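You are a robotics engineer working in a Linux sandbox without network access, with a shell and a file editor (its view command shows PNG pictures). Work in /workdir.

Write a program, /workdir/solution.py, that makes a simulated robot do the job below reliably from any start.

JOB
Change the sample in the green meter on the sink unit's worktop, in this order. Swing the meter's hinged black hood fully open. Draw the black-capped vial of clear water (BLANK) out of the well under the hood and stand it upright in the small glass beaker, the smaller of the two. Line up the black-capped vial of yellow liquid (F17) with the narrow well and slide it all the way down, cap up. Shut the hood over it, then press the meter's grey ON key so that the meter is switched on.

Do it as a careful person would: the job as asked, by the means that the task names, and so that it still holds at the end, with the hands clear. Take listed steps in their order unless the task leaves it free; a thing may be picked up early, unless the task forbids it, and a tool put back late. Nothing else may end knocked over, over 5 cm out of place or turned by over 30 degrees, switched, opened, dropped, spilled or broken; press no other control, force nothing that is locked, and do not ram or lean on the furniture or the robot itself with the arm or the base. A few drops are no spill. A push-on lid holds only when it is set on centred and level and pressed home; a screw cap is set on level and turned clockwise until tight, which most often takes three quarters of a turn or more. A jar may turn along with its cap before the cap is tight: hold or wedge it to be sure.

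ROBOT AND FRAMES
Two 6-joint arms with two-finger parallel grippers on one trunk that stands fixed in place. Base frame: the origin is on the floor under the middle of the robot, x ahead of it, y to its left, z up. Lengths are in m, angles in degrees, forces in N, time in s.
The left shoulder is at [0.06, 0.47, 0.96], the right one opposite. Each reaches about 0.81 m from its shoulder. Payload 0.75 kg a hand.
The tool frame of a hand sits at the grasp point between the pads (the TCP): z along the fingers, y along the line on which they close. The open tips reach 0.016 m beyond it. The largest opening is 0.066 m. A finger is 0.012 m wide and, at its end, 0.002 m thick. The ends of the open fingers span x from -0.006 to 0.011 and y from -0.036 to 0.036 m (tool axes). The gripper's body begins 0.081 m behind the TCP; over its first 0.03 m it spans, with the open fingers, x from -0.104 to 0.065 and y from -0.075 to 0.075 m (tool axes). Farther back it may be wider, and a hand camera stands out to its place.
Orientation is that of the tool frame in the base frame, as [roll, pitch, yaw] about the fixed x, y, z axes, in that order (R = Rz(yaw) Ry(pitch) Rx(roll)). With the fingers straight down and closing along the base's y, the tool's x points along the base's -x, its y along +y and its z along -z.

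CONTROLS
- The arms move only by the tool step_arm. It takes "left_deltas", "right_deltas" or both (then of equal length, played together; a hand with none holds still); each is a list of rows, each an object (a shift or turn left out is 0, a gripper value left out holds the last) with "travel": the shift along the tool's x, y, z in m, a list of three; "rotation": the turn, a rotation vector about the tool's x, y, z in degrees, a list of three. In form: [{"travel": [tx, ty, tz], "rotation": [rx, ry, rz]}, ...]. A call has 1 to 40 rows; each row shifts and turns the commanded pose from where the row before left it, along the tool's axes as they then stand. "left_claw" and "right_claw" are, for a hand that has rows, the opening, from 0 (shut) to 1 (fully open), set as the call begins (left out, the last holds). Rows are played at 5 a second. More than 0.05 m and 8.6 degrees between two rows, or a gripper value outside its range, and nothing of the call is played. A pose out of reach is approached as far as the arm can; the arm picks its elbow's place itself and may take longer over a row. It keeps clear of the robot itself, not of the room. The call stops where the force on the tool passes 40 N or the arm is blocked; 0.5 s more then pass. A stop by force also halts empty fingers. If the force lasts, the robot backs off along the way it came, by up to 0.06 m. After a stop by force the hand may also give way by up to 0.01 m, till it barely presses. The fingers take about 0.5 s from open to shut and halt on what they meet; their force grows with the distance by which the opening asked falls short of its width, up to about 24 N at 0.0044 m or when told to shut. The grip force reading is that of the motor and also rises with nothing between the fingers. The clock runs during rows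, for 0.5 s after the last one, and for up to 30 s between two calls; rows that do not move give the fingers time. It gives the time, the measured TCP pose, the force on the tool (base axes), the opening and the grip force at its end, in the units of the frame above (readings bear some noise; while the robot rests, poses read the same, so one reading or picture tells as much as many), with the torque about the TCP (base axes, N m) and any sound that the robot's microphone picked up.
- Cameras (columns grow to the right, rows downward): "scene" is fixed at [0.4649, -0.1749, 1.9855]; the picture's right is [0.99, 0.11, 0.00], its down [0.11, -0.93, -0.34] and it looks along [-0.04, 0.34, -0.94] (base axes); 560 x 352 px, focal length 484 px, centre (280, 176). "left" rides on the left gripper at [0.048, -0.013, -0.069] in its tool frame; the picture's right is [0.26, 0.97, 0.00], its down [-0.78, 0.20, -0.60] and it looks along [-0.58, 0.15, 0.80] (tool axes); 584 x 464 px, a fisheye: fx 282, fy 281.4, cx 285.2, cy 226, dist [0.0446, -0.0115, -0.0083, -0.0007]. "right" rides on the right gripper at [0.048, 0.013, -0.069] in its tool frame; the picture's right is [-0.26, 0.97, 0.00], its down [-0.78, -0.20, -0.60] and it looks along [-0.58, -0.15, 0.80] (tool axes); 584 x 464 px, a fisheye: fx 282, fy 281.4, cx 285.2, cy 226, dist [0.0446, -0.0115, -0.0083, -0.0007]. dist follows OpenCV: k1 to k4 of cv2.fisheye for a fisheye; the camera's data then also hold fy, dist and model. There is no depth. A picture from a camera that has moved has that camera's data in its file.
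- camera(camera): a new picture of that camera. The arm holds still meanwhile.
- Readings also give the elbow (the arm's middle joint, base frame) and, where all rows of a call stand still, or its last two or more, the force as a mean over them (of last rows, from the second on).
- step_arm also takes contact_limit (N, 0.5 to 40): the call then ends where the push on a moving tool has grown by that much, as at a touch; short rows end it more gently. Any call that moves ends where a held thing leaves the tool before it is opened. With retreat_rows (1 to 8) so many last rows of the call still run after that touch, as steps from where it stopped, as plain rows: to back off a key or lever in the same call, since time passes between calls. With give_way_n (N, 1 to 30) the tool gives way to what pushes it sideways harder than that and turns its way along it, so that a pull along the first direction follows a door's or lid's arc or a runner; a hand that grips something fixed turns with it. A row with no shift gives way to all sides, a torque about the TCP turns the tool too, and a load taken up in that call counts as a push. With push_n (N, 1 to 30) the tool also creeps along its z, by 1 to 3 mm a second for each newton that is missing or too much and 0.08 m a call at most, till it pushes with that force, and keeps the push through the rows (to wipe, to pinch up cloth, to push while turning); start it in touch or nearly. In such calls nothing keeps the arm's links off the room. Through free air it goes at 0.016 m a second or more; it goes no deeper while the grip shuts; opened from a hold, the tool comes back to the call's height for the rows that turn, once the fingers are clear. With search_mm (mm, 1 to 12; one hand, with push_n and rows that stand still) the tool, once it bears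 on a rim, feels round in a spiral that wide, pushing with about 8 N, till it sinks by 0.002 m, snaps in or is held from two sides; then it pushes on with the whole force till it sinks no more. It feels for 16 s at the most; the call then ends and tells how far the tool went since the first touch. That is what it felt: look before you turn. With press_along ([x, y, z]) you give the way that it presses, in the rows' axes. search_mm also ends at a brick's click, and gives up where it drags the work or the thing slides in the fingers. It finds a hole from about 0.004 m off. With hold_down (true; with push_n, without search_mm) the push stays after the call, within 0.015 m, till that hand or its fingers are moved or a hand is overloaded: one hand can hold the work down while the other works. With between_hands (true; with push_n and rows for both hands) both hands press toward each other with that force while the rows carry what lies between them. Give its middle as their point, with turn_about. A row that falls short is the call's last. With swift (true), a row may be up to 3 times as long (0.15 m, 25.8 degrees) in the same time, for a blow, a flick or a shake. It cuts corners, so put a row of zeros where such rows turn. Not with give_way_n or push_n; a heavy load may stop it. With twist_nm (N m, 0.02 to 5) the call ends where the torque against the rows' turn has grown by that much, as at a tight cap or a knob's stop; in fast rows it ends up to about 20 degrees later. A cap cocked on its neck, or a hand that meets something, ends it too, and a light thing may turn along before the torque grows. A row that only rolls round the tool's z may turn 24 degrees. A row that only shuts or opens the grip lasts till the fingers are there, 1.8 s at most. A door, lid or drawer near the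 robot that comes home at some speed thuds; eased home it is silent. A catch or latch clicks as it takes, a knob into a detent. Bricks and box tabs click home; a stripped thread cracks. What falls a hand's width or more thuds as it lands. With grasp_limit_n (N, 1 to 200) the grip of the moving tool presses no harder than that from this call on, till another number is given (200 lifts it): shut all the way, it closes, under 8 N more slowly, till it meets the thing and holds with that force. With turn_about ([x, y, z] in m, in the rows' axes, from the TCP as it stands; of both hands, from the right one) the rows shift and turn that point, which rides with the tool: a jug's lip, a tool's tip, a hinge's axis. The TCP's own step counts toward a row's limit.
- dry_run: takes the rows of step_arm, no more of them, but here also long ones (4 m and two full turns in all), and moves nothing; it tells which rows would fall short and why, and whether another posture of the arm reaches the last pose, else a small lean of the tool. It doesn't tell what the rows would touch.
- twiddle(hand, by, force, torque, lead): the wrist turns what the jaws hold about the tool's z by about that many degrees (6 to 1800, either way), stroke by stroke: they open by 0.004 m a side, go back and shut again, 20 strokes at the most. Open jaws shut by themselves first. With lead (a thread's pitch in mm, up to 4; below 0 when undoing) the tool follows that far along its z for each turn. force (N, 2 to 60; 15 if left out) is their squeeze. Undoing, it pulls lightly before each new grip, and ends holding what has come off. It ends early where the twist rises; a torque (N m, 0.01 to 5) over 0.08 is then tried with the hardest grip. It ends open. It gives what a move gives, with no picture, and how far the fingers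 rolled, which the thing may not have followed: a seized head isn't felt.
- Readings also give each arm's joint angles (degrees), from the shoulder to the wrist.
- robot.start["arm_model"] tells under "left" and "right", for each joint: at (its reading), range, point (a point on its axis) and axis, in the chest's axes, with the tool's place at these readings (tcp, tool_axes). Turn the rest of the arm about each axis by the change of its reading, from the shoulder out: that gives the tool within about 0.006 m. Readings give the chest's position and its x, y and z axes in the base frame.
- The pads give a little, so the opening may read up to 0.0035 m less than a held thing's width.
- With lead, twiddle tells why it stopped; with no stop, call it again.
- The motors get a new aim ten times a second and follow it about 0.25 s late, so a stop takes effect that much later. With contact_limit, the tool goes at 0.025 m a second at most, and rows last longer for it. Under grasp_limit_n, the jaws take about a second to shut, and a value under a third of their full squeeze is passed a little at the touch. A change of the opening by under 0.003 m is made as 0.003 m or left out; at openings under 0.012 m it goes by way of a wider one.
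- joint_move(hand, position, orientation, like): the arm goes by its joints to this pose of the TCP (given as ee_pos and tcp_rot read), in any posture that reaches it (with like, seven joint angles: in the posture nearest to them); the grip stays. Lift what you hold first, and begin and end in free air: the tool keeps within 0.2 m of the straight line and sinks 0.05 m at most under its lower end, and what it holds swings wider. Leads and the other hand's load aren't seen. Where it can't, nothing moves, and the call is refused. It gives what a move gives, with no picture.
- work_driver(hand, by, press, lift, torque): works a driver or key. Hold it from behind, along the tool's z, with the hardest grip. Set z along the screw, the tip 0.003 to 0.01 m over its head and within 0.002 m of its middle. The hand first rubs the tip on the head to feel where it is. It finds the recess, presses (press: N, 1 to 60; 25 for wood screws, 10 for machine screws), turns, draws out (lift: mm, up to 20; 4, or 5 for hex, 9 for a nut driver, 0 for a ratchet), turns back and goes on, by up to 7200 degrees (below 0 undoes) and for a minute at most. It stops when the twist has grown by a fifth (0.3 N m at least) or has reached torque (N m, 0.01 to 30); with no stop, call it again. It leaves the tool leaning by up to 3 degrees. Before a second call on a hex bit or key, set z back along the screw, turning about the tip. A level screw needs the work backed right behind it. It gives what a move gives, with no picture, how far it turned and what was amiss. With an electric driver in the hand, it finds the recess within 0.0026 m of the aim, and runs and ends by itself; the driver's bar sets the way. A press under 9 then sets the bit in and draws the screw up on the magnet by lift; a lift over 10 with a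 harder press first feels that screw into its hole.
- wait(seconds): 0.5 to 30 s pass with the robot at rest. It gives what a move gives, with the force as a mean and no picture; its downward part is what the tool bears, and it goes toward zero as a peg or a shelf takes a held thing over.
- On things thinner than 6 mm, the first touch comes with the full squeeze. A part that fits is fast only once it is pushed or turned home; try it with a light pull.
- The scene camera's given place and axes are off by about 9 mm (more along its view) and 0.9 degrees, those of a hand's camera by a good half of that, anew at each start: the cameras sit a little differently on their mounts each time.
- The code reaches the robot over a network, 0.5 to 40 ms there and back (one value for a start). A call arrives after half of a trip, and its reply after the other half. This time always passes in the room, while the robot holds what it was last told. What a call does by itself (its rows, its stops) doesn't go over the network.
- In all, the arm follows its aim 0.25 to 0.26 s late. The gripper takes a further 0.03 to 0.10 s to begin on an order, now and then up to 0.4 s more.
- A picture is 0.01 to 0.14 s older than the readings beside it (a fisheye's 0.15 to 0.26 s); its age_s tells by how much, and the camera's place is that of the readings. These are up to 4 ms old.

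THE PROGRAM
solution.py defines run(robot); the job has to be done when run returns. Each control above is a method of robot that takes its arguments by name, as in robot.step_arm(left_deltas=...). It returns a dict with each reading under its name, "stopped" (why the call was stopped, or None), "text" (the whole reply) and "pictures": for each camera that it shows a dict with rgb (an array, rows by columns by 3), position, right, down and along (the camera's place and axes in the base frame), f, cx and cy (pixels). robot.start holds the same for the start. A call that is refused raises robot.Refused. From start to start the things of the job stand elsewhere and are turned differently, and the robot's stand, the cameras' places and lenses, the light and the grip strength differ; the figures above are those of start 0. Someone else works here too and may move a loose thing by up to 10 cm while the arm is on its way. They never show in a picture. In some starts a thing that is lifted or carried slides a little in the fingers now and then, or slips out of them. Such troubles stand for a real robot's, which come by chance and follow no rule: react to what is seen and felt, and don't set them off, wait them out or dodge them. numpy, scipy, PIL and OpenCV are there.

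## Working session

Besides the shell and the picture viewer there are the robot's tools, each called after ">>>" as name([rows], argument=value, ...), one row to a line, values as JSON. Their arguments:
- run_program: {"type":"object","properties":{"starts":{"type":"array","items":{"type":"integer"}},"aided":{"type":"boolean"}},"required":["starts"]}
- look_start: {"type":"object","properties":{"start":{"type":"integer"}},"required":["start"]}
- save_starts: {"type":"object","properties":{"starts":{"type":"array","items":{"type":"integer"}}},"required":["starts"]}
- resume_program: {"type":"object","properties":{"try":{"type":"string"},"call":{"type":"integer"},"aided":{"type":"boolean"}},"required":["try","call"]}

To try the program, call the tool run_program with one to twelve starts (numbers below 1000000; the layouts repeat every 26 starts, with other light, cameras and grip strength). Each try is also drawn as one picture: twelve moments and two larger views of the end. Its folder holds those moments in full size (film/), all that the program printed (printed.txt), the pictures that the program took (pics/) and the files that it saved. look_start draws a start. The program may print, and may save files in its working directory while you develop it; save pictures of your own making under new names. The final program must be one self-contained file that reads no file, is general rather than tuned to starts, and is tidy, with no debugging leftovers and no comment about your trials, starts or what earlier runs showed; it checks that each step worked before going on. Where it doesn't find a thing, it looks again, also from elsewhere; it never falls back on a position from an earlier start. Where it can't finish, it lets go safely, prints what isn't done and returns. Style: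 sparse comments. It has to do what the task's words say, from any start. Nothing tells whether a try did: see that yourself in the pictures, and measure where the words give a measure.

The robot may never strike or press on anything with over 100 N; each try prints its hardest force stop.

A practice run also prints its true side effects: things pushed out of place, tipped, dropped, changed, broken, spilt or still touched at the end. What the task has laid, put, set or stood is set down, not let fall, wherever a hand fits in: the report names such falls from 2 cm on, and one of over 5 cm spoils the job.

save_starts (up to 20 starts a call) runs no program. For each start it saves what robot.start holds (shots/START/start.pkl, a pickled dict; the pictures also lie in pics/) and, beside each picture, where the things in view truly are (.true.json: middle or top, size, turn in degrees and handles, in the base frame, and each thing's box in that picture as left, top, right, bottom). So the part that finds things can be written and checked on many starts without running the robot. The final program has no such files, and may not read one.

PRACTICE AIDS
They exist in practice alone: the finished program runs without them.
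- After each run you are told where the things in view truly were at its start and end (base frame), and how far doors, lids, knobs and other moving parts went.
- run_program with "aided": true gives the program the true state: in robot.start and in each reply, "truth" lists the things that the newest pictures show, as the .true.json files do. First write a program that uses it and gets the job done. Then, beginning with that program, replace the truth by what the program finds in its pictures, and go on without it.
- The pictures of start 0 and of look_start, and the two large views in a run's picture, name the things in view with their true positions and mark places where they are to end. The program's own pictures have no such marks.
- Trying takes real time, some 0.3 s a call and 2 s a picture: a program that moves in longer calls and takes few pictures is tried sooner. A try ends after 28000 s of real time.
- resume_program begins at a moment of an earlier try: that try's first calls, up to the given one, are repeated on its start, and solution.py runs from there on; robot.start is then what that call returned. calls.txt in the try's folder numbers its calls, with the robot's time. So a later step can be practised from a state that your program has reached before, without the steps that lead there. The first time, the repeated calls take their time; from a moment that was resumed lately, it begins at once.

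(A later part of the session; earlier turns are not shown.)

```bash
cd /workdir && ls && cat build.sh && wc -l src/* && cat src/a_geo.py src/b_pic.py
```

```text
__pycache__
base.py
build.sh
edge.py
geo.py
kin.pkl
lib.py
mont.py
pics
runs
shots
solution.py
src
start0
summ.py
t1.py
t10.py
t11.py
t2.py
t3.py
t4.py
t5.py
t6.py
t7.py
t8.py
t9.py
truth.py
v
#!/bin/sh
cd /workdir/src && cat [a-w]_*.py > ../solution.py; [ "$1" = final ] || cat z_dev.py >> ../solution.py; python -m py_compile ../solution.py
   82 src/a_geo.py
  178 src/b_pic.py
   55 src/c_model.py
  116 src/c_model2.py
  230 src/d_arm.py
  455 src/e_job.py
   58 src/x0.py
   92 src/x1.py
   45 src/x2.py
   78 src/z_dev.py
 1389 total
"""Change the sample in the turbidity meter.

The arms' readings are too rough for the well, so the meter itself serves as a
calibration target: every picture of it refines a model of where the hands truly are.
"""
import itertools

import cv2
import numpy as np
from scipy.spatial.transform import Rotation

UP = np.array([0.0, 0.0, 1.0])
ARMS = ('left', 'right')


class Trouble(Exception):
    pass


# ---------------------------------------------------------------- geometry

def unit(v):
    return v / (np.linalg.norm(v, axis=-1, keepdims=True) + 1e-12)


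def turn(vector):
    return cv2.Rodrigues(np.array(vector, float))[0]


def frame(place=(0, 0, 0), axes=np.eye(3)):
    T = np.eye(4)
    T[:3, :3], T[:3, 3] = axes, place
    return T


def inverse(T):
    return frame(-T[:3, 3] @ T[:3, :3], T[:3, :3].T)


def apply(T, points):
    return np.asarray(points, float) @ T[:3, :3].T + T[:3, 3]


def nudge(T, twist):
    return frame(T[:3, 3] + twist[:3], turn(twist[3:6]) @ T[:3, :3])


def shifted(T, by):
    return frame(T[:3, 3] + by, T[:3, :3])


def gap(A, B):
    """The twist that takes B to A."""
    return np.r_[A[:3, 3] - B[:3, 3], Rotation.from_matrix(A[:3, :3] @ B[:3, :3].T).as_rotvec()]


def hand_pose(place, heading, tilt, point=(0, 0, 0)):
    """Tool pose with its `point` at `place`, the fingers raised from plumb by `tilt` toward `heading`."""
    axes = turn(np.radians(heading) * UP) @ turn([0, np.radians(180 - tilt), 0])
    return frame(np.asarray(place) - axes @ point, axes)


def box(xs, ys, zs):
    return np.array(list(itertools.product(xs, ys, zs)), float)


def ring(radius, z=0.0, x=0.0, n=48):
    a = np.arange(n) * 2 * np.pi / n
    return np.column_stack([x + radius * np.cos(a), radius * np.sin(a), np.full(n, z)])


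def cylinder(radius, z0, z1, x=0.0):
    return np.vstack([ring(radius, z0, x), ring(radius, z1, x)])


def rounded_box(xs, ys, zs, radius):
    u, v = np.meshgrid(*[np.linspace(0, np.pi / 2, 5)] * 2)
    octant = np.stack([np.cos(u) * np.cos(v), np.sin(u) * np.cos(v), np.sin(v)], -1).reshape(-1, 3)
    signs = box((-1, 1), (-1, 1), (-1, 1))
    return np.vstack([c + s * radius * (octant - 1) for c, s in zip(box(xs, ys, zs), signs)])


# ---------------------------------------------------------------- pictures

class Picture:
    def __init__(self, data):
        self.rgb = np.asarray(data['rgb'], np.float32)
        self.grey = cv2.GaussianBlur(self.rgb @ np.float32([0.5, 0.4, 0.1]), (0, 0), 0.7)
        plain = self.rgb[self.grey > np.median(self.grey)]
        balanced = self.rgb * (plain[:, 1].mean() / np.mean(plain, 0))
        red, green, blue = cv2.split(cv2.GaussianBlur(balanced, (0, 0), 1.0))
        self.yellow = np.minimum(red, green) - blue
        self.colour = (np.max([red, green, blue], 0) - np.min([red, green, blue], 0)) / (green + 20)
        axes = Rotation.from_matrix(np.column_stack([data['right'], data['down'], data['along']]))
        self.given = frame(data['position'], axes.as_matrix())
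        self.pose = self.given
        self.focal = np.array([data['f'], data.get('fy') or data['f']])
        self.centre = np.array([data['cx'], data['cy']])
        self.dist = data.get('dist')
        self.hidden = np.zeros(self.grey.shape, np.float32)
        self.hidden[:4] = self.hidden[-4:] = self.hidden[:, :4] = self.hidden[:, -4:] = 1
        if self.dist is not None:
            rows, cols = np.indices(self.grey.shape)
            self.hidden[np.hypot(cols - self.centre[0], rows - self.centre[1]) > 305] = 1

    def stretch(self, angle):
        return 1 + sum(k * np.minimum(angle, 1.25) ** (2 * i + 2) for i, k in enumerate(self.dist))

    def project(self, points):
        """Pixels of points given in the camera's frame."""
        xy, z = points[..., :2], points[..., 2:]
        if self.dist is None:
            return xy / z * self.focal + self.centre
        angle = np.arctan2(np.linalg.norm(xy, axis=-1, keepdims=True), z)
        return unit(xy) * angle * self.stretch(angle) * self.focal + self.centre

    def pixels(self, points):
        return self.project(apply(inverse(self.pose), points))

    def on_plane(self, pixels, z):
        xy = (np.asarray(pixels, float) - self.centre) / self.focal
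        radius = np.linalg.norm(xy, axis=-1, keepdims=True)
        angle = np.arctan(radius)
        if self.dist is not None:
            for _ in range(8):
                angle = radius / self.stretch(angle)
        rays = np.concatenate([unit(xy) * np.sin(angle), np.cos(angle)], -1) @ self.pose[:3, :3].T
        return self.pose[:3, 3] + rays * (z - self.pose[2, 3]) / np.minimum(rays[..., 2:], -1e-3)

    def fill(self, outline):
        mask = np.zeros(self.grey.shape, np.uint8)
        cv2.fillPoly(mask, [np.round(outline).astype(np.int32)], 1)
        return mask

    def mask(self, solid, T, margin=2):
        """What a convex solid at T (in the camera's frame) covers."""
        mask = self.fill(self.project(apply(T, silhouette(self, solid, T)[0])))
        return cv2.dilate(mask, np.ones((2 * margin + 1,) * 2, np.uint8)).astype(np.float32)


def sample(image, pixels):
    flat = np.asarray(pixels, np.float32).reshape(-1, 2)
    grid = np.resize(flat, (len(flat) // 1024 + 1, 1024, 2))
    values = cv2.remap(image, grid, None, cv2.INTER_LINEAR, borderMode=cv2.BORDER_REPLICATE)
    return values.reshape(-1, *image.shape[2:])[:len(flat)].reshape(np.shape(pixels)[:-1] + image.shape[2:])


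def silhouette(pic, solid, T, step=4.0):
    """Points along a convex solid's outline, their pixels, outward normals and which are not corners."""
    eye = inverse(T)[:3, 3]
    rays = solid - eye
    ahead = unit(np.clip(eye, solid.min(0), solid.max(0)) - eye)
    across = unit(np.cross(ahead, [0.3, 0.5, 0.81]))
    flat = rays @ np.column_stack([across, np.cross(ahead, across)]) / np.maximum(rays @ ahead, 1e-4)[:, None]
    first = rays[cv2.convexHull(flat.astype(np.float32), returnPoints=False)[:, 0]]
    second = np.roll(first, -1, 0)
    spans = np.linalg.norm(unit(first) - unit(second), axis=1) + 1e-9
    ends = np.r_[0, np.cumsum(spans)]
    along = np.linspace(0, ends[-1], max(24, int(ends[-1] * pic.focal[0] / step)), endpoint=False)
    k = np.searchsorted(ends, along, 'right') - 1
    share = (along - ends[k]) / spans[k]
    near, far = np.linalg.norm(first[k], axis=1), np.linalg.norm(second[k], axis=1)
    share = share * near / (share * near + (1 - share) * far)
    points = eye + first[k] + (second[k] - first[k]) * share[:, None]
    pixels = pic.project(apply(T, points))
    forth, back = unit(np.roll(pixels, -1, 0) - pixels), unit(pixels - np.roll(pixels, 1, 0))
    normals = unit(forth + back)[:, ::-1] * [1, -1]
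    if np.sum(normals * (pixels - pixels.mean(0))) < 0:
        normals = -normals
    return points, pixels, normals, np.sum(forth * back, 1) > 0.9


class Part:
    """A convex solid that is brighter (+1) or darker (-1) than what lies round it, or has a dark rim (0).

    Higher layers hide lower ones; `keep` picks the points of its outline that can be trusted.
    """

    def __init__(self, solid, sign=-1, layer=0, keep=None, channel='grey'):
        self.solid, self.sign, self.layer, self.keep, self.channel = solid, sign, layer, keep, channel


def outlines(pic, parts, frames, hidden, step=4.0):
    """For each part, the points of its outline that are in plain sight."""
    shapes = [silhouette(pic, part.solid, T, step) for part, T in zip(parts, frames)]
    covers = [cv2.dilate(pic.fill(shape[1]), np.ones((5, 5), np.uint8)) for shape in shapes]
    for k, (part, (points, pixels, normals, ok)) in enumerate(zip(parts, shapes)):
        cols, rows = np.clip(np.round(pixels), 0, np.array(hidden.shape[::-1]) - 1).astype(int).T
        ok = ok & (hidden[rows, cols] == 0)
        for j, other in enumerate(parts):
            if j != k and other.layer >= part.layer:
                ok &= covers[j][rows, cols] == 0
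        if part.keep:
            ok &= part.keep(points)
        yield points[ok], pixels[ok], normals[ok]


def seek_edges(image, pixels, normals, sign, reach):
    """How far along each normal the nearest fitting edge lies, and whether there is one."""
    span = 2 if sign else 6
    steps = np.arange(-2 * reach - span - 1, 2 * reach + span + 2) / 2
    line = pixels[:, None] + normals[:, None] * steps[:, None]
    side = normals[:, None, ::-1] * [1, -1]
    profile = np.mean([sample(image, line + side * s) for s in (-1.3, 0, 1.3)], 0)
    inner, middle, outer = profile[:, :-2 * span], profile[:, span:-span], profile[:, 2 * span:]
    steps = steps[span:-span]
    slope = sign * (inner - outer) if sign else (inner + outer) / 2 - middle
    strength = (slope if sign else 1.5 * (np.minimum(inner, outer) - middle)) / np.sqrt(np.abs(inner + outer) + 20)
    rows, last = np.arange(len(pixels)), len(steps) - 2
    best = np.clip(np.argmax(strength * np.exp(-0.35 * (steps / reach) ** 2), 1), 1, last)
    for _ in range(2):
        best = np.clip(best - 1 + np.argmax([slope[rows, best + d] for d in (-1, 0, 1)], 0), 1, last)
    before, peak, after = (slope[rows, best + d] for d in (-1, 0, 1))
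    fine = 0.25 * (before - after) / np.minimum(before - 2 * peak + after, -1e-6)
    return steps[best] + fine, (strength[rows, best] > 0.6) & (np.abs(fine) < 0.3)


def solve(residuals, x, prior, scale):
    """Robust Gauss-Newton steps; gives the result and what the residuals tell about it."""
    told = np.zeros_like(prior)
    for _ in range(4):
        r = residuals(x)
        J = np.column_stack([(residuals(x + d) - r) / 1e-5 for d in np.eye(len(x)) * 1e-5])
        weight = 1 / (1 + (r / scale) ** 2) / (2 * scale) ** 2
        told = J.T @ (J * weight[:, None])
        x = x - np.linalg.solve(told + prior, J.T @ (weight * r) + prior @ x)
    return x, told


class Fit:
    """Pulls the outlines of parts onto a picture's edges; place(x) gives their frames in the camera's."""

    def __init__(self, pic, parts, place, spread, reaches, start=None, hidden=None):
        prior = np.linalg.inv(spread if np.ndim(spread) == 2 else np.diag(np.square(spread)))
        self.x = np.zeros(len(prior)) if start is None else np.array(start, float)
        hidden = pic.hidden if hidden is None else hidden
        for reach in reaches:
            self.found, self.sought = [], []
            for part, (points, pixels, normals) in zip(parts, outlines(pic, parts, place(self.x), hidden)):
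                offset, ok = seek_edges(getattr(pic, part.channel), pixels, normals, part.sign, reach)
                self.found.append((points[ok], (pixels + normals * offset[:, None])[ok], normals[ok]))
                self.sought.append(len(points))

            def misses(x):
                return [np.sum((pic.project(apply(T, points)) - edges) * normals, 1)
                        for T, (points, edges, normals) in zip(place(x), self.found)]
            self.x, self.told = solve(lambda x: np.concatenate(misses(x)), self.x, prior, max(0.4, reach / 5))
        self.hits = [int(np.sum(np.abs(m) < 0.7)) for m in misses(self.x)]
        self.count = sum(self.hits)
        self.share = self.count / max(sum(self.sought), 1)
        self.error = np.sqrt(np.diag(np.linalg.inv(self.told + prior)))


def contrast(pic, pixels, normals, width, hidden=None):
    """Mean relative step in brightness against the normals, over the last axis but one."""
    inner, outer = sample(pic.grey, pixels - normals * width), sample(pic.grey, pixels + normals * width)
    seen = sample(pic.hidden if hidden is None else hidden, pixels) == 0
    return np.mean(np.clip((inner - outer) / (inner + outer + 10), -0.1, 0.28) * seen, -1)
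```

```bash
cd /workdir && cat src/c_model.py src/c_model2.py
```

```text
# ---------------------------------------------------------------- shapes

# The meter's frame lies under its middle on the worktop, x toward the hood.
WORKTOP = 0.91
METER_TOP = 0.052
WELL = np.array([0.0528, 0.0, 0.012])
ON_KEY = np.array([-0.083, 0.02, 0.055])
READ_KEY = np.array([-0.083, -0.02, 0.055])
PIVOT = np.array([0.0968, 0.0, 0.058])
TAB = np.array([0.0095, 0.0, 0.092])
HOOD_OPEN = np.radians(100)
KEY = box((-0.0098, 0.0098), (-0.0126, 0.0126), (-0.001, 0))
BODY = [Part(rounded_box((-0.1074, 0.1074), (-0.0478, 0.0478), (0, METER_TOP), 0.0081)),
        Part(KEY + READ_KEY, 1, 1),
        Part(KEY + ON_KEY, 1, 1),
        Part(box((-0.0521, -0.0225), (-0.0359, 0.0359), (METER_TOP, 0.0522)), -1, 1),
        Part(cylinder(0.0429, METER_TOP, 0.0522, WELL[0]), -1, 2)]
HOOD = [Part(box((0.0193, 0.0863), (-0.0336, 0.0336), (0.0516, 0.0944)), -1, 3),
        Part(rounded_box((0.003, 0.023), (-0.018, 0.018), (0.0895, 0.0945), 0.002), -1, 3)]

# The point between the fingertips that things are held by, and the tips' end (tool frame).
GRIP = np.array([0.004, 0.0, 0.009])
TIP = np.array([0.004, 0.0, 0.016])


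def hood_frame(angle):
    axes = turn([0, angle, 0])
    return frame(PIVOT - axes @ PIVOT, axes)


def finger(side, opening, root=((-0.0167, 0.0176), (0.0043, 0.0212), (-0.028,))):
    solid = np.vstack([box((-0.001, 0.0088), (0, 0.0019), (0.016,)), box(*root)])
    return (solid + [0, opening / 2, 0]) * [1, side, 1]


def hand_solids(opening):
    knuckle = box((0.0, 0.033), (0.005, 0.028), (-0.065, -0.04)) + [0, opening / 2, 0]
    return [solid for side in (-1, 1) for solid in
            (finger(side, opening, ((-0.03, 0.025), (0.007, 0.036), (-0.065,))), knuckle * [1, side, 1])]


def fit_mount(pic, given, opening):
    """The camera's true place on the hand, from the outline of the fingers."""
    parts = [Part(finger(side, opening), keep=lambda p: p[:, 2] > -0.022) for side in (-1, 1)]
    view = inverse(given)
    shapes = [silhouette(pic, part.solid, view, 5) for part in parts]
    points, _, normals, _ = (np.concatenate(column) for column in zip(*shapes))
    points, normals = points[points[:, 2] > -0.012], normals[points[:, 2] > -0.012]
    shifts = box(*[np.arange(-0.016, 0.0161, 0.001)] * 2, np.arange(-0.012, 0.0121, 0.003)) @ given[:3, :3].T
    score = contrast(pic, pic.project(apply(view, points - shifts[:, None])), -normals, 3)
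    fit = Fit(pic, parts, lambda x: [inverse(nudge(given, x))] * 2, [0.006] * 3 + [0.006] * 3, (6, 4, 3, 2, 2),
              np.r_[shifts[np.argmax(score)], 0, 0, 0])
    return nudge(given, fit.x), fit


# A vial's frame lies at the middle of its foot, the beaker's at the middle of its rim.
CAP_RADIUS, CAP_LOW, CAP_HIGH = 0.013, 0.060, 0.073
CAP = Part(cylinder(CAP_RADIUS, CAP_LOW, CAP_HIGH), -1, 1)
RIM_RADIUS, RIM_HEIGHT, BEAKER_FLOOR = 0.025, 0.0705, 0.006
RIM = Part(ring(RIM_RADIUS), 0)


# ---------------------------------------------------------------- finding things

class PlanView:
    """A picture laid out on level planes, in cells of a millimetre."""
    CELL, BORDER = 0.001, 32

    def __init__(self, pic, zone):
        self.pic = pic
        pad = self.CELL * self.BORDER
        self.grid = np.stack(np.meshgrid(*[np.arange(low - pad, high + pad, self.CELL) for low, high in zone],
                                         indexing='ij'), -1)

    def layer(self, z, image):
        """The image on the plane at z; not a number where it cannot be seen."""
        pixels = self.pic.pixels(np.dstack([self.grid, np.full(self.grid.shape[:2], z)]))
        return np.where(sample(self.pic.hidden, pixels) == 0, sample(image, pixels), np.nan)

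    def round_about(self, layer, radius, count=32):
        """For each direction, the layer as it is `radius` away from every cell."""
        size = tuple(np.array(layer.shape[::-1]) - 2 * self.BORDER)
        for x, y, _ in ring(radius / self.CELL, n=count) + self.BORDER:
            yield cv2.warpAffine(layer, np.float32([[1, 0, -y], [0, 1, -x]]), size)

    def peaks(self, score, least, z):
        score = cv2.GaussianBlur(score, (0, 0), 0.6)
        best = (score == cv2.dilate(score, np.ones((21, 21), np.uint8))) & (score > least)
        cells = sorted(np.argwhere(best), key=lambda cell: -score[tuple(cell)])[:5]
        return [(np.r_[self.grid[tuple(cell + self.BORDER)], z], score[tuple(cell)]) for cell in cells]


def zone_about(place, radius):
    return [(place[0] - radius, place[0] + radius), (place[1] - radius, place[1] + radius)]


def spot_rims(pic, zone, floor):
    """Likely middles of the small beaker's rim, best first."""
    view = PlanView(pic, zone)
    layer = view.layer(floor + RIM_HEIGHT, pic.grey)
    rings = [view.round_about(layer, RIM_RADIUS + d) for d in (-0.0035, 0, 0.0035)]
    score = np.mean([np.nan_to_num(np.clip((np.minimum(inner, outer) - line) / (0.06 * (outer + 30)), -0.3, 1))
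                     for inner, line, outer in zip(*rings)], 0)
    return view.peaks(score, 0.25, floor + RIM_HEIGHT)


def spot_caps(pic, zone, floor):
    """Likely feet of black-capped vials that stand upright, best first."""
    view = PlanView(pic, zone)
    layers = [view.layer(floor + z, pic.grey) for z in (CAP_LOW, CAP_HIGH)]
    rings = [view.round_about(layer, CAP_RADIUS + d, 16) for d in (-0.004, 0.004) for layer in layers]
    steps = [(np.fmax(c, d) - np.fmax(a, b)) / (np.fmax(c, d) + 10) for a, b, c, d in zip(*rings)]
    return view.peaks(np.mean(np.nan_to_num(np.tanh(np.array(steps) / 0.4)), 0), 0.55, floor)


def fit_upright(pic, part, place, spread=(0.01, 0.01, 0.002)):
    view = inverse(pic.pose)
    fit = Fit(pic, [part], lambda x: [view @ frame(place + x)], spread, (6, 4, 2, 2))
    return place + fit.x, fit


def yellowness(pic, vial):
    """How yellow a vial's lower half looks, or None where the picture cannot tell."""
    pixels = pic.pixels(apply(vial, box((-0.004, 0.004), (-0.004, 0.004), np.arange(0.01, 0.036, 0.005))))
    seen = sample(np.maximum(pic.hidden, pic.mask(CAP.solid, inverse(pic.pose) @ vial)), pixels) == 0
    if seen.sum() >= 4:
        return float(np.median((sample(pic.yellow, pixels) / (sample(pic.grey, pixels) + 20))[seen]))


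def meter_frames(view, hood):
    return [view] * len(BODY) + [view @ hood_frame(hood)] * len(HOOD)


def meter_outline(pic, view, hood):
    """Outline points in the camera's frame, with normals that point to the darker side."""
    parts, frames = BODY + HOOD, meter_frames(view, hood)
    shapes = list(outlines(pic, parts, frames, np.zeros_like(pic.hidden), 5))
    return (np.vstack([apply(T, shape[0]) for T, shape in zip(frames, shapes)]),
            np.vstack([part.sign * shape[2] for part, shape in zip(parts, shapes)]))


def spot_meter(pic, floor, hood):
    """The meter's likely pose, tried out round every yellow patch that may be its READ key."""
    patches = ((pic.yellow > 0.3 * pic.grey + 8) & (pic.hidden == 0)).astype(np.uint8)
    count, labels, stats, middles = cv2.connectedComponentsWithStats(patches)
    best, most = None, 0.12
    for k in range(1, count):
        key = pic.on_plane(middles[k], floor + READ_KEY[2])
        if stats[k, cv2.CC_STAT_AREA] < 12 or np.linalg.norm(key[:2]) > 1.0:
            continue
        spread = pic.on_plane(np.argwhere(labels == k)[:, ::-1], key[2]).std(0)
        if not 0.005 < np.linalg.norm(spread) < 0.014:
            continue
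        for yaw in np.radians(np.arange(0, 360, 4)):
            meter = frame(key - turn(yaw * UP) @ READ_KEY, turn(yaw * UP))
            points, normals = meter_outline(pic, inverse(pic.pose) @ meter, hood)
            score = contrast(pic, pic.project(points), normals, 3)
            if score > most:
                best, most = meter, score
    return best


def spot_hood(pic, meter):
    angles, scores = np.arange(0, HOOD_OPEN + 0.01, np.radians(2.5)), []
    for angle in angles:
        shapes = list(outlines(pic, HOOD, [inverse(pic.pose) @ meter @ hood_frame(angle)] * 2, pic.hidden, 5))
        _, pixels, normals = (np.vstack(column) for column in zip(*shapes))
        scores.append(contrast(pic, pixels, -normals, 4) * np.sqrt(len(pixels)) if len(pixels) else 0)
    return angles[np.argmax(scores)]
```

```bash
cd /workdir && cat src/d_arm.py
```

```text
# ---------------------------------------------------------------- arms

JOINTS = [0, 1, 3, 4, 5, 6]
WRIST = 0.2
REACH = 0.578
SLACK = np.radians([0.15, 0.95, 0.43, 0.1, 0.18, 0.14])
SAG_PER_LEVER = np.radians([0, 2.3, 1.1, 0, 0, 0])
SAG_DRIFT = np.radians([0.1, 0.25, 0.25, 0.15, 0.15, 0.15])
AIM_NOISE = np.array([0.0006] * 3 + [0.0024] * 3)


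class Arm:
    """Moves a hand to true poses, making up for its joints' offsets and for their friction."""

    def __init__(self, robot, name, belief):
        self.robot, self.name, self.belief = robot, name, belief
        start = robot.start
        model = start['arm_model'][name]
        chest = frame(start['chest position'], np.transpose(start['chest axes']))
        self.home = np.radians(model['at'])[JOINTS]
        self.limits = np.radians(model['range'])[JOINTS]
        self.points = apply(chest, np.array(model['point'])[JOINTS])
        self.axes = unit(np.array(model['axis'])[JOINTS]) @ chest[:3, :3].T
        self.tool = chest @ frame(model['tcp'], Rotation.from_matrix(np.transpose(model['tool_axes'])).as_matrix())
        self.shoulder = self.points[1]
        self.q = self.home
        self.read(start)
        self.command = self.q
        self.mount = self.given_mount = inverse(self.reading) @ Picture(start['pictures'][name]).given
        self.calibrated = self.synced = False
        # A moving joint trails its command by sag + slack * direction; both are learnt on the way.
        self.play = np.r_[np.zeros(6), SLACK]
        self.play_spread = np.diag(np.r_[SAG_DRIFT, 0.2 * SLACK] ** 2)

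    def forward(self, q):
        T, jacobian = np.eye(4), []
        for axis, point, angle in zip(self.axes, self.points, q - self.home):
            jacobian.append(np.r_[apply(T, point), T[:3, :3] @ axis])
            axes = turn(axis * angle)
            T = T @ frame(point - axes @ point, axes)
        T, jacobian = T @ self.tool, np.array(jacobian)
        jacobian[:, :3] = np.cross(jacobian[:, 3:], T[:3, 3] - jacobian[:, :3])
        return T, jacobian.T

    def backward(self, goal, q):
        for _ in range(40):
            T, jacobian = self.forward(q)
            step = np.linalg.solve(jacobian.T @ jacobian + 1e-5 * np.eye(6), jacobian.T @ gap(goal, T))
            q = q + step / max(1, np.abs(step).max() / 0.4)
            if np.abs(step).max() < 1e-4:
                break
        return q

    def read(self, reply):
        axes = Rotation.from_euler('xyz', reply[self.name + '_tcp_rot'], degrees=True).as_matrix()
        self.reading = frame(reply[self.name + '_ee_pos'], axes)
        self.opening = reply[self.name + '_opening']
        self.q = self.backward(self.reading, np.radians(reply[self.name + '_joint angles'])[JOINTS])

    @property
    def pose(self):
        offsets, rest = self.belief.errors(self.name)
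        return nudge(self.forward(self.q + offsets)[0], rest)

    def joints_for(self, goal, near):
        offsets, rest = self.belief.errors(self.name)
        return self.backward(nudge(goal, -rest), near + offsets) - offsets

    def strain(self, goal):
        """How awkward a pose is for the arm: 0 at ease, infinite beyond its reach."""
        if np.linalg.norm(apply(goal, [0, 0, -WRIST]) - self.shoulder) > REACH + 0.015:
            return np.inf
        waist = np.radians(self.heading(goal[:3, 3])) * self.axes[0, 2]
        q = self.joints_for(goal, np.r_[waist, np.radians([0, 80, 0, 70, 0])])
        offsets, rest = self.belief.errors(self.name)
        stretch = np.linalg.norm(apply(self.forward(q)[0], [0, 0, -WRIST]) - self.shoulder)
        if (np.abs(gap(nudge(self.forward(q + offsets)[0], rest), goal)).max() > 0.001 or stretch > REACH
                or q[4] < np.radians(12) or np.any(np.abs(q - self.limits.mean(1)) > np.ptp(self.limits, axis=1) / 2 - 0.05)):
            return np.inf
        return (max(stretch - REACH + 0.035, 0) / 0.025) ** 2 + (max(0.5 - q[4], 0) / 0.2) ** 2

    def heading(self, place):
        return np.degrees(np.arctan2(*(place - self.shoulder)[1::-1]))

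    def lag(self, q, way):
        return SAG_PER_LEVER * self.forward(q)[1][2] + self.play[:6] + self.play[6:] * way

    def learn(self, way):
        spill = np.linalg.pinv(self.forward(self.q)[1], 0.02) * AIM_NOISE
        noise = spill @ spill.T + np.diag(np.where(way == 0, 1.0, 1e-7))
        H = np.c_[np.eye(6), np.diag(way)]
        gain = self.play_spread @ H.T @ np.linalg.inv(H @ self.play_spread @ H.T + noise)
        self.play += gain @ np.clip(self.command - self.q - self.lag(self.q, way), -0.015, 0.015)
        self.play_spread -= gain @ H @ self.play_spread

    def play_rows(self, commands, **options):
        """Sends joint commands as rows; gives why the arm stopped, if it did."""
        last, rows = self.forward(self.command)[0], []
        for q in commands:
            goal = self.forward(q)[0]
            twist = gap(goal, last)
            count = int(max(np.linalg.norm(twist[:3]) / 0.045, np.linalg.norm(twist[3:]) / 0.14)) + 1
            for _ in range(count):
                travel, rotation = twist.reshape(2, 3) @ last[:3, :3] / count
                rows.append({'travel': travel.tolist(), 'rotation': np.degrees(rotation).tolist()})
                last = nudge(last, twist / count)
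        for first in range(0, len(rows), 40):
            reply = self.robot.step_arm(**{self.name + '_deltas': rows[first:first + 40]}, **options)
            self.read(reply)
            if reply['stopped']:
                self.command, self.synced = self.q, False
                return reply['stopped']
        self.command = commands[-1]

    def follow(self, goals, free=True, **options):
        """Takes the hand through true poses; `free` says that it touches nothing on the way."""
        before, q, way, commands = self.pose, self.q, np.zeros(6), []
        for goal in goals:
            target = self.joints_for(goal, q)
            driven = np.abs(target - q) > np.radians(0.04)
            way = np.where(driven, np.sign(target - q), way)
            if not commands:
                commands.append(q + self.lag(q, way))
            q = np.where(driven, target, q)
            commands.append(q + self.lag(q, way))
        stopped = self.play_rows(commands + [commands[-1]] * 2, **options)
        self.account(before, stopped)
        if free and not stopped:
            self.learn(way)
        return stopped

    def account(self, before, stopped=None):
        twist = gap(self.pose, before)
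        distance = np.linalg.norm(twist[:3]) + 0.1 * np.linalg.norm(twist[3:])
        self.belief.moved(self.name, distance)
        self.play_spread[:6, :6] += np.diag(SAG_DRIFT ** 2) * (8 if stopped else min(0.04 + distance / 0.2, 1))

    def swing(self, goal):
        """A move by the joints through free air, after which the commanded pose is known exactly."""
        before, q = self.pose, self.joints_for(goal, self.q)
        aim = self.forward(q)[0]
        self.read(self.robot.joint_move(
            hand=self.name, position=aim[:3, 3].tolist(), like=np.insert(np.degrees(q), 2, 0).tolist(),
            orientation=Rotation.from_matrix(aim[:3, :3]).as_euler('xyz', degrees=True).tolist()))
        self.command, self.synced = q, True
        self.account(before)

    def line(self, goal, speed=0.12, start=None):
        start = self.pose if start is None else start
        twist = gap(goal, start)
        count = int(max(np.linalg.norm(twist[:3]), 0.2 * np.linalg.norm(twist[3:])) * 5 / speed) + 2
        shares = np.arange(1, count + 1) / count
        return [nudge(start, twist * (0.5 * s + 0.5 * np.sin(s * np.pi / 2))) for s in shares]

    def go(self, goal, speed=0.12, within=None):
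        stopped = self.follow(self.line(goal, speed))
        for _ in range(5 if within else 0):
            miss = np.abs(gap(goal, self.pose))
            if stopped or max(np.hypot(*miss[:2]), 0.6 * miss[2], 0.06 * miss[3:].max()) < within:
                break
            stopped = self.follow([goal])
        return stopped

    def grip(self, width, force=200, rows=4):
        self.read(self.robot.step_arm(**{self.name + '_deltas': [{'travel': [0, 0, 0]}] * rows,
                                         self.name + '_claw': min(width / 0.066, 1.0)}, grasp_limit_n=force))
        return self.opening

    def look(self):
        pic = Picture(self.robot.camera(camera=self.name)['pictures'][self.name])
        self.q = self.backward(pic.given @ inverse(self.given_mount), self.q)
        pic.pose = self.pose @ self.mount
        if self.calibrated:
            for solid in hand_solids(self.opening):
                pic.hidden = np.maximum(pic.hidden, pic.mask(solid, inverse(self.mount), 4))
        return pic


class Belief:
    """Kalman filter over the meter's pose (x, y, z, yaw) and the errors of both arms and the scene camera."""
    AT = {'left': 4, 'right': 16, 'scene': 28}
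    REST = np.array([0.0015] * 3 + [0.005] * 3)

    def __init__(self):
        arm = np.r_[[0.045] * 6, self.REST]
        self.x = np.zeros(34)
        self.spread = np.diag(np.r_[0.05, 0.05, 0.004, 0.1, arm, arm, [0.012] * 3, [0.016] * 3] ** 2)
        self.x[2] = WORKTOP
        self.hood, self.placed = 0.0, False

    @property
    def meter(self):
        return frame(self.x[:3], turn(self.x[3] * UP))

    def errors(self, name):
        return self.x[self.AT[name]:][:6], self.x[self.AT[name] + 6:][:6]

    def moved(self, name, distance):
        rest = self.AT[name] + 6 + np.arange(6)
        fade = np.ones(len(self.x))
        fade[rest] = np.exp(-distance / 0.4)
        self.x *= fade
        self.spread *= np.outer(fade, fade)
        self.spread[rest, rest] += (1 - fade[rest] ** 2) * self.REST ** 2

    def loosen(self, shift, yaw):
        self.spread[[0, 1, 3], [0, 1, 3]] += np.square([shift, shift, yaw])

    def replace_meter(self, meter):
        self.x[[0, 1, 3]] = *meter[:2, 3], np.arctan2(meter[1, 0], meter[0, 0])
        self.spread[[0, 1, 3]] = self.spread[:, [0, 1, 3]] = 0
        self.loosen(0.04, 0.1)

    def jacobian(self, name, place, joints=None):
        """How a twist of the hand (or scene camera) against the meter follows from the state."""
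        H = np.zeros((6, len(self.x)))
        H[:3, :3] = -np.eye(3)
        H[:, 3] = -np.r_[np.cross(UP, place - self.x[:3]), UP]
        block = np.eye(6) if joints is None else np.c_[joints, np.eye(6)]
        H[:, self.AT[name]:self.AT[name] + block.shape[1]] = block
        return H

    def update(self, H, twist, told):
        seen = H @ self.spread @ H.T
        link = self.spread @ H.T
        self.x += link @ np.linalg.solve(seen, twist)
        self.spread -= link @ np.linalg.solve(np.eye(6) + told @ seen, told) @ link.T
        self.spread = (self.spread + self.spread.T) / 2
```

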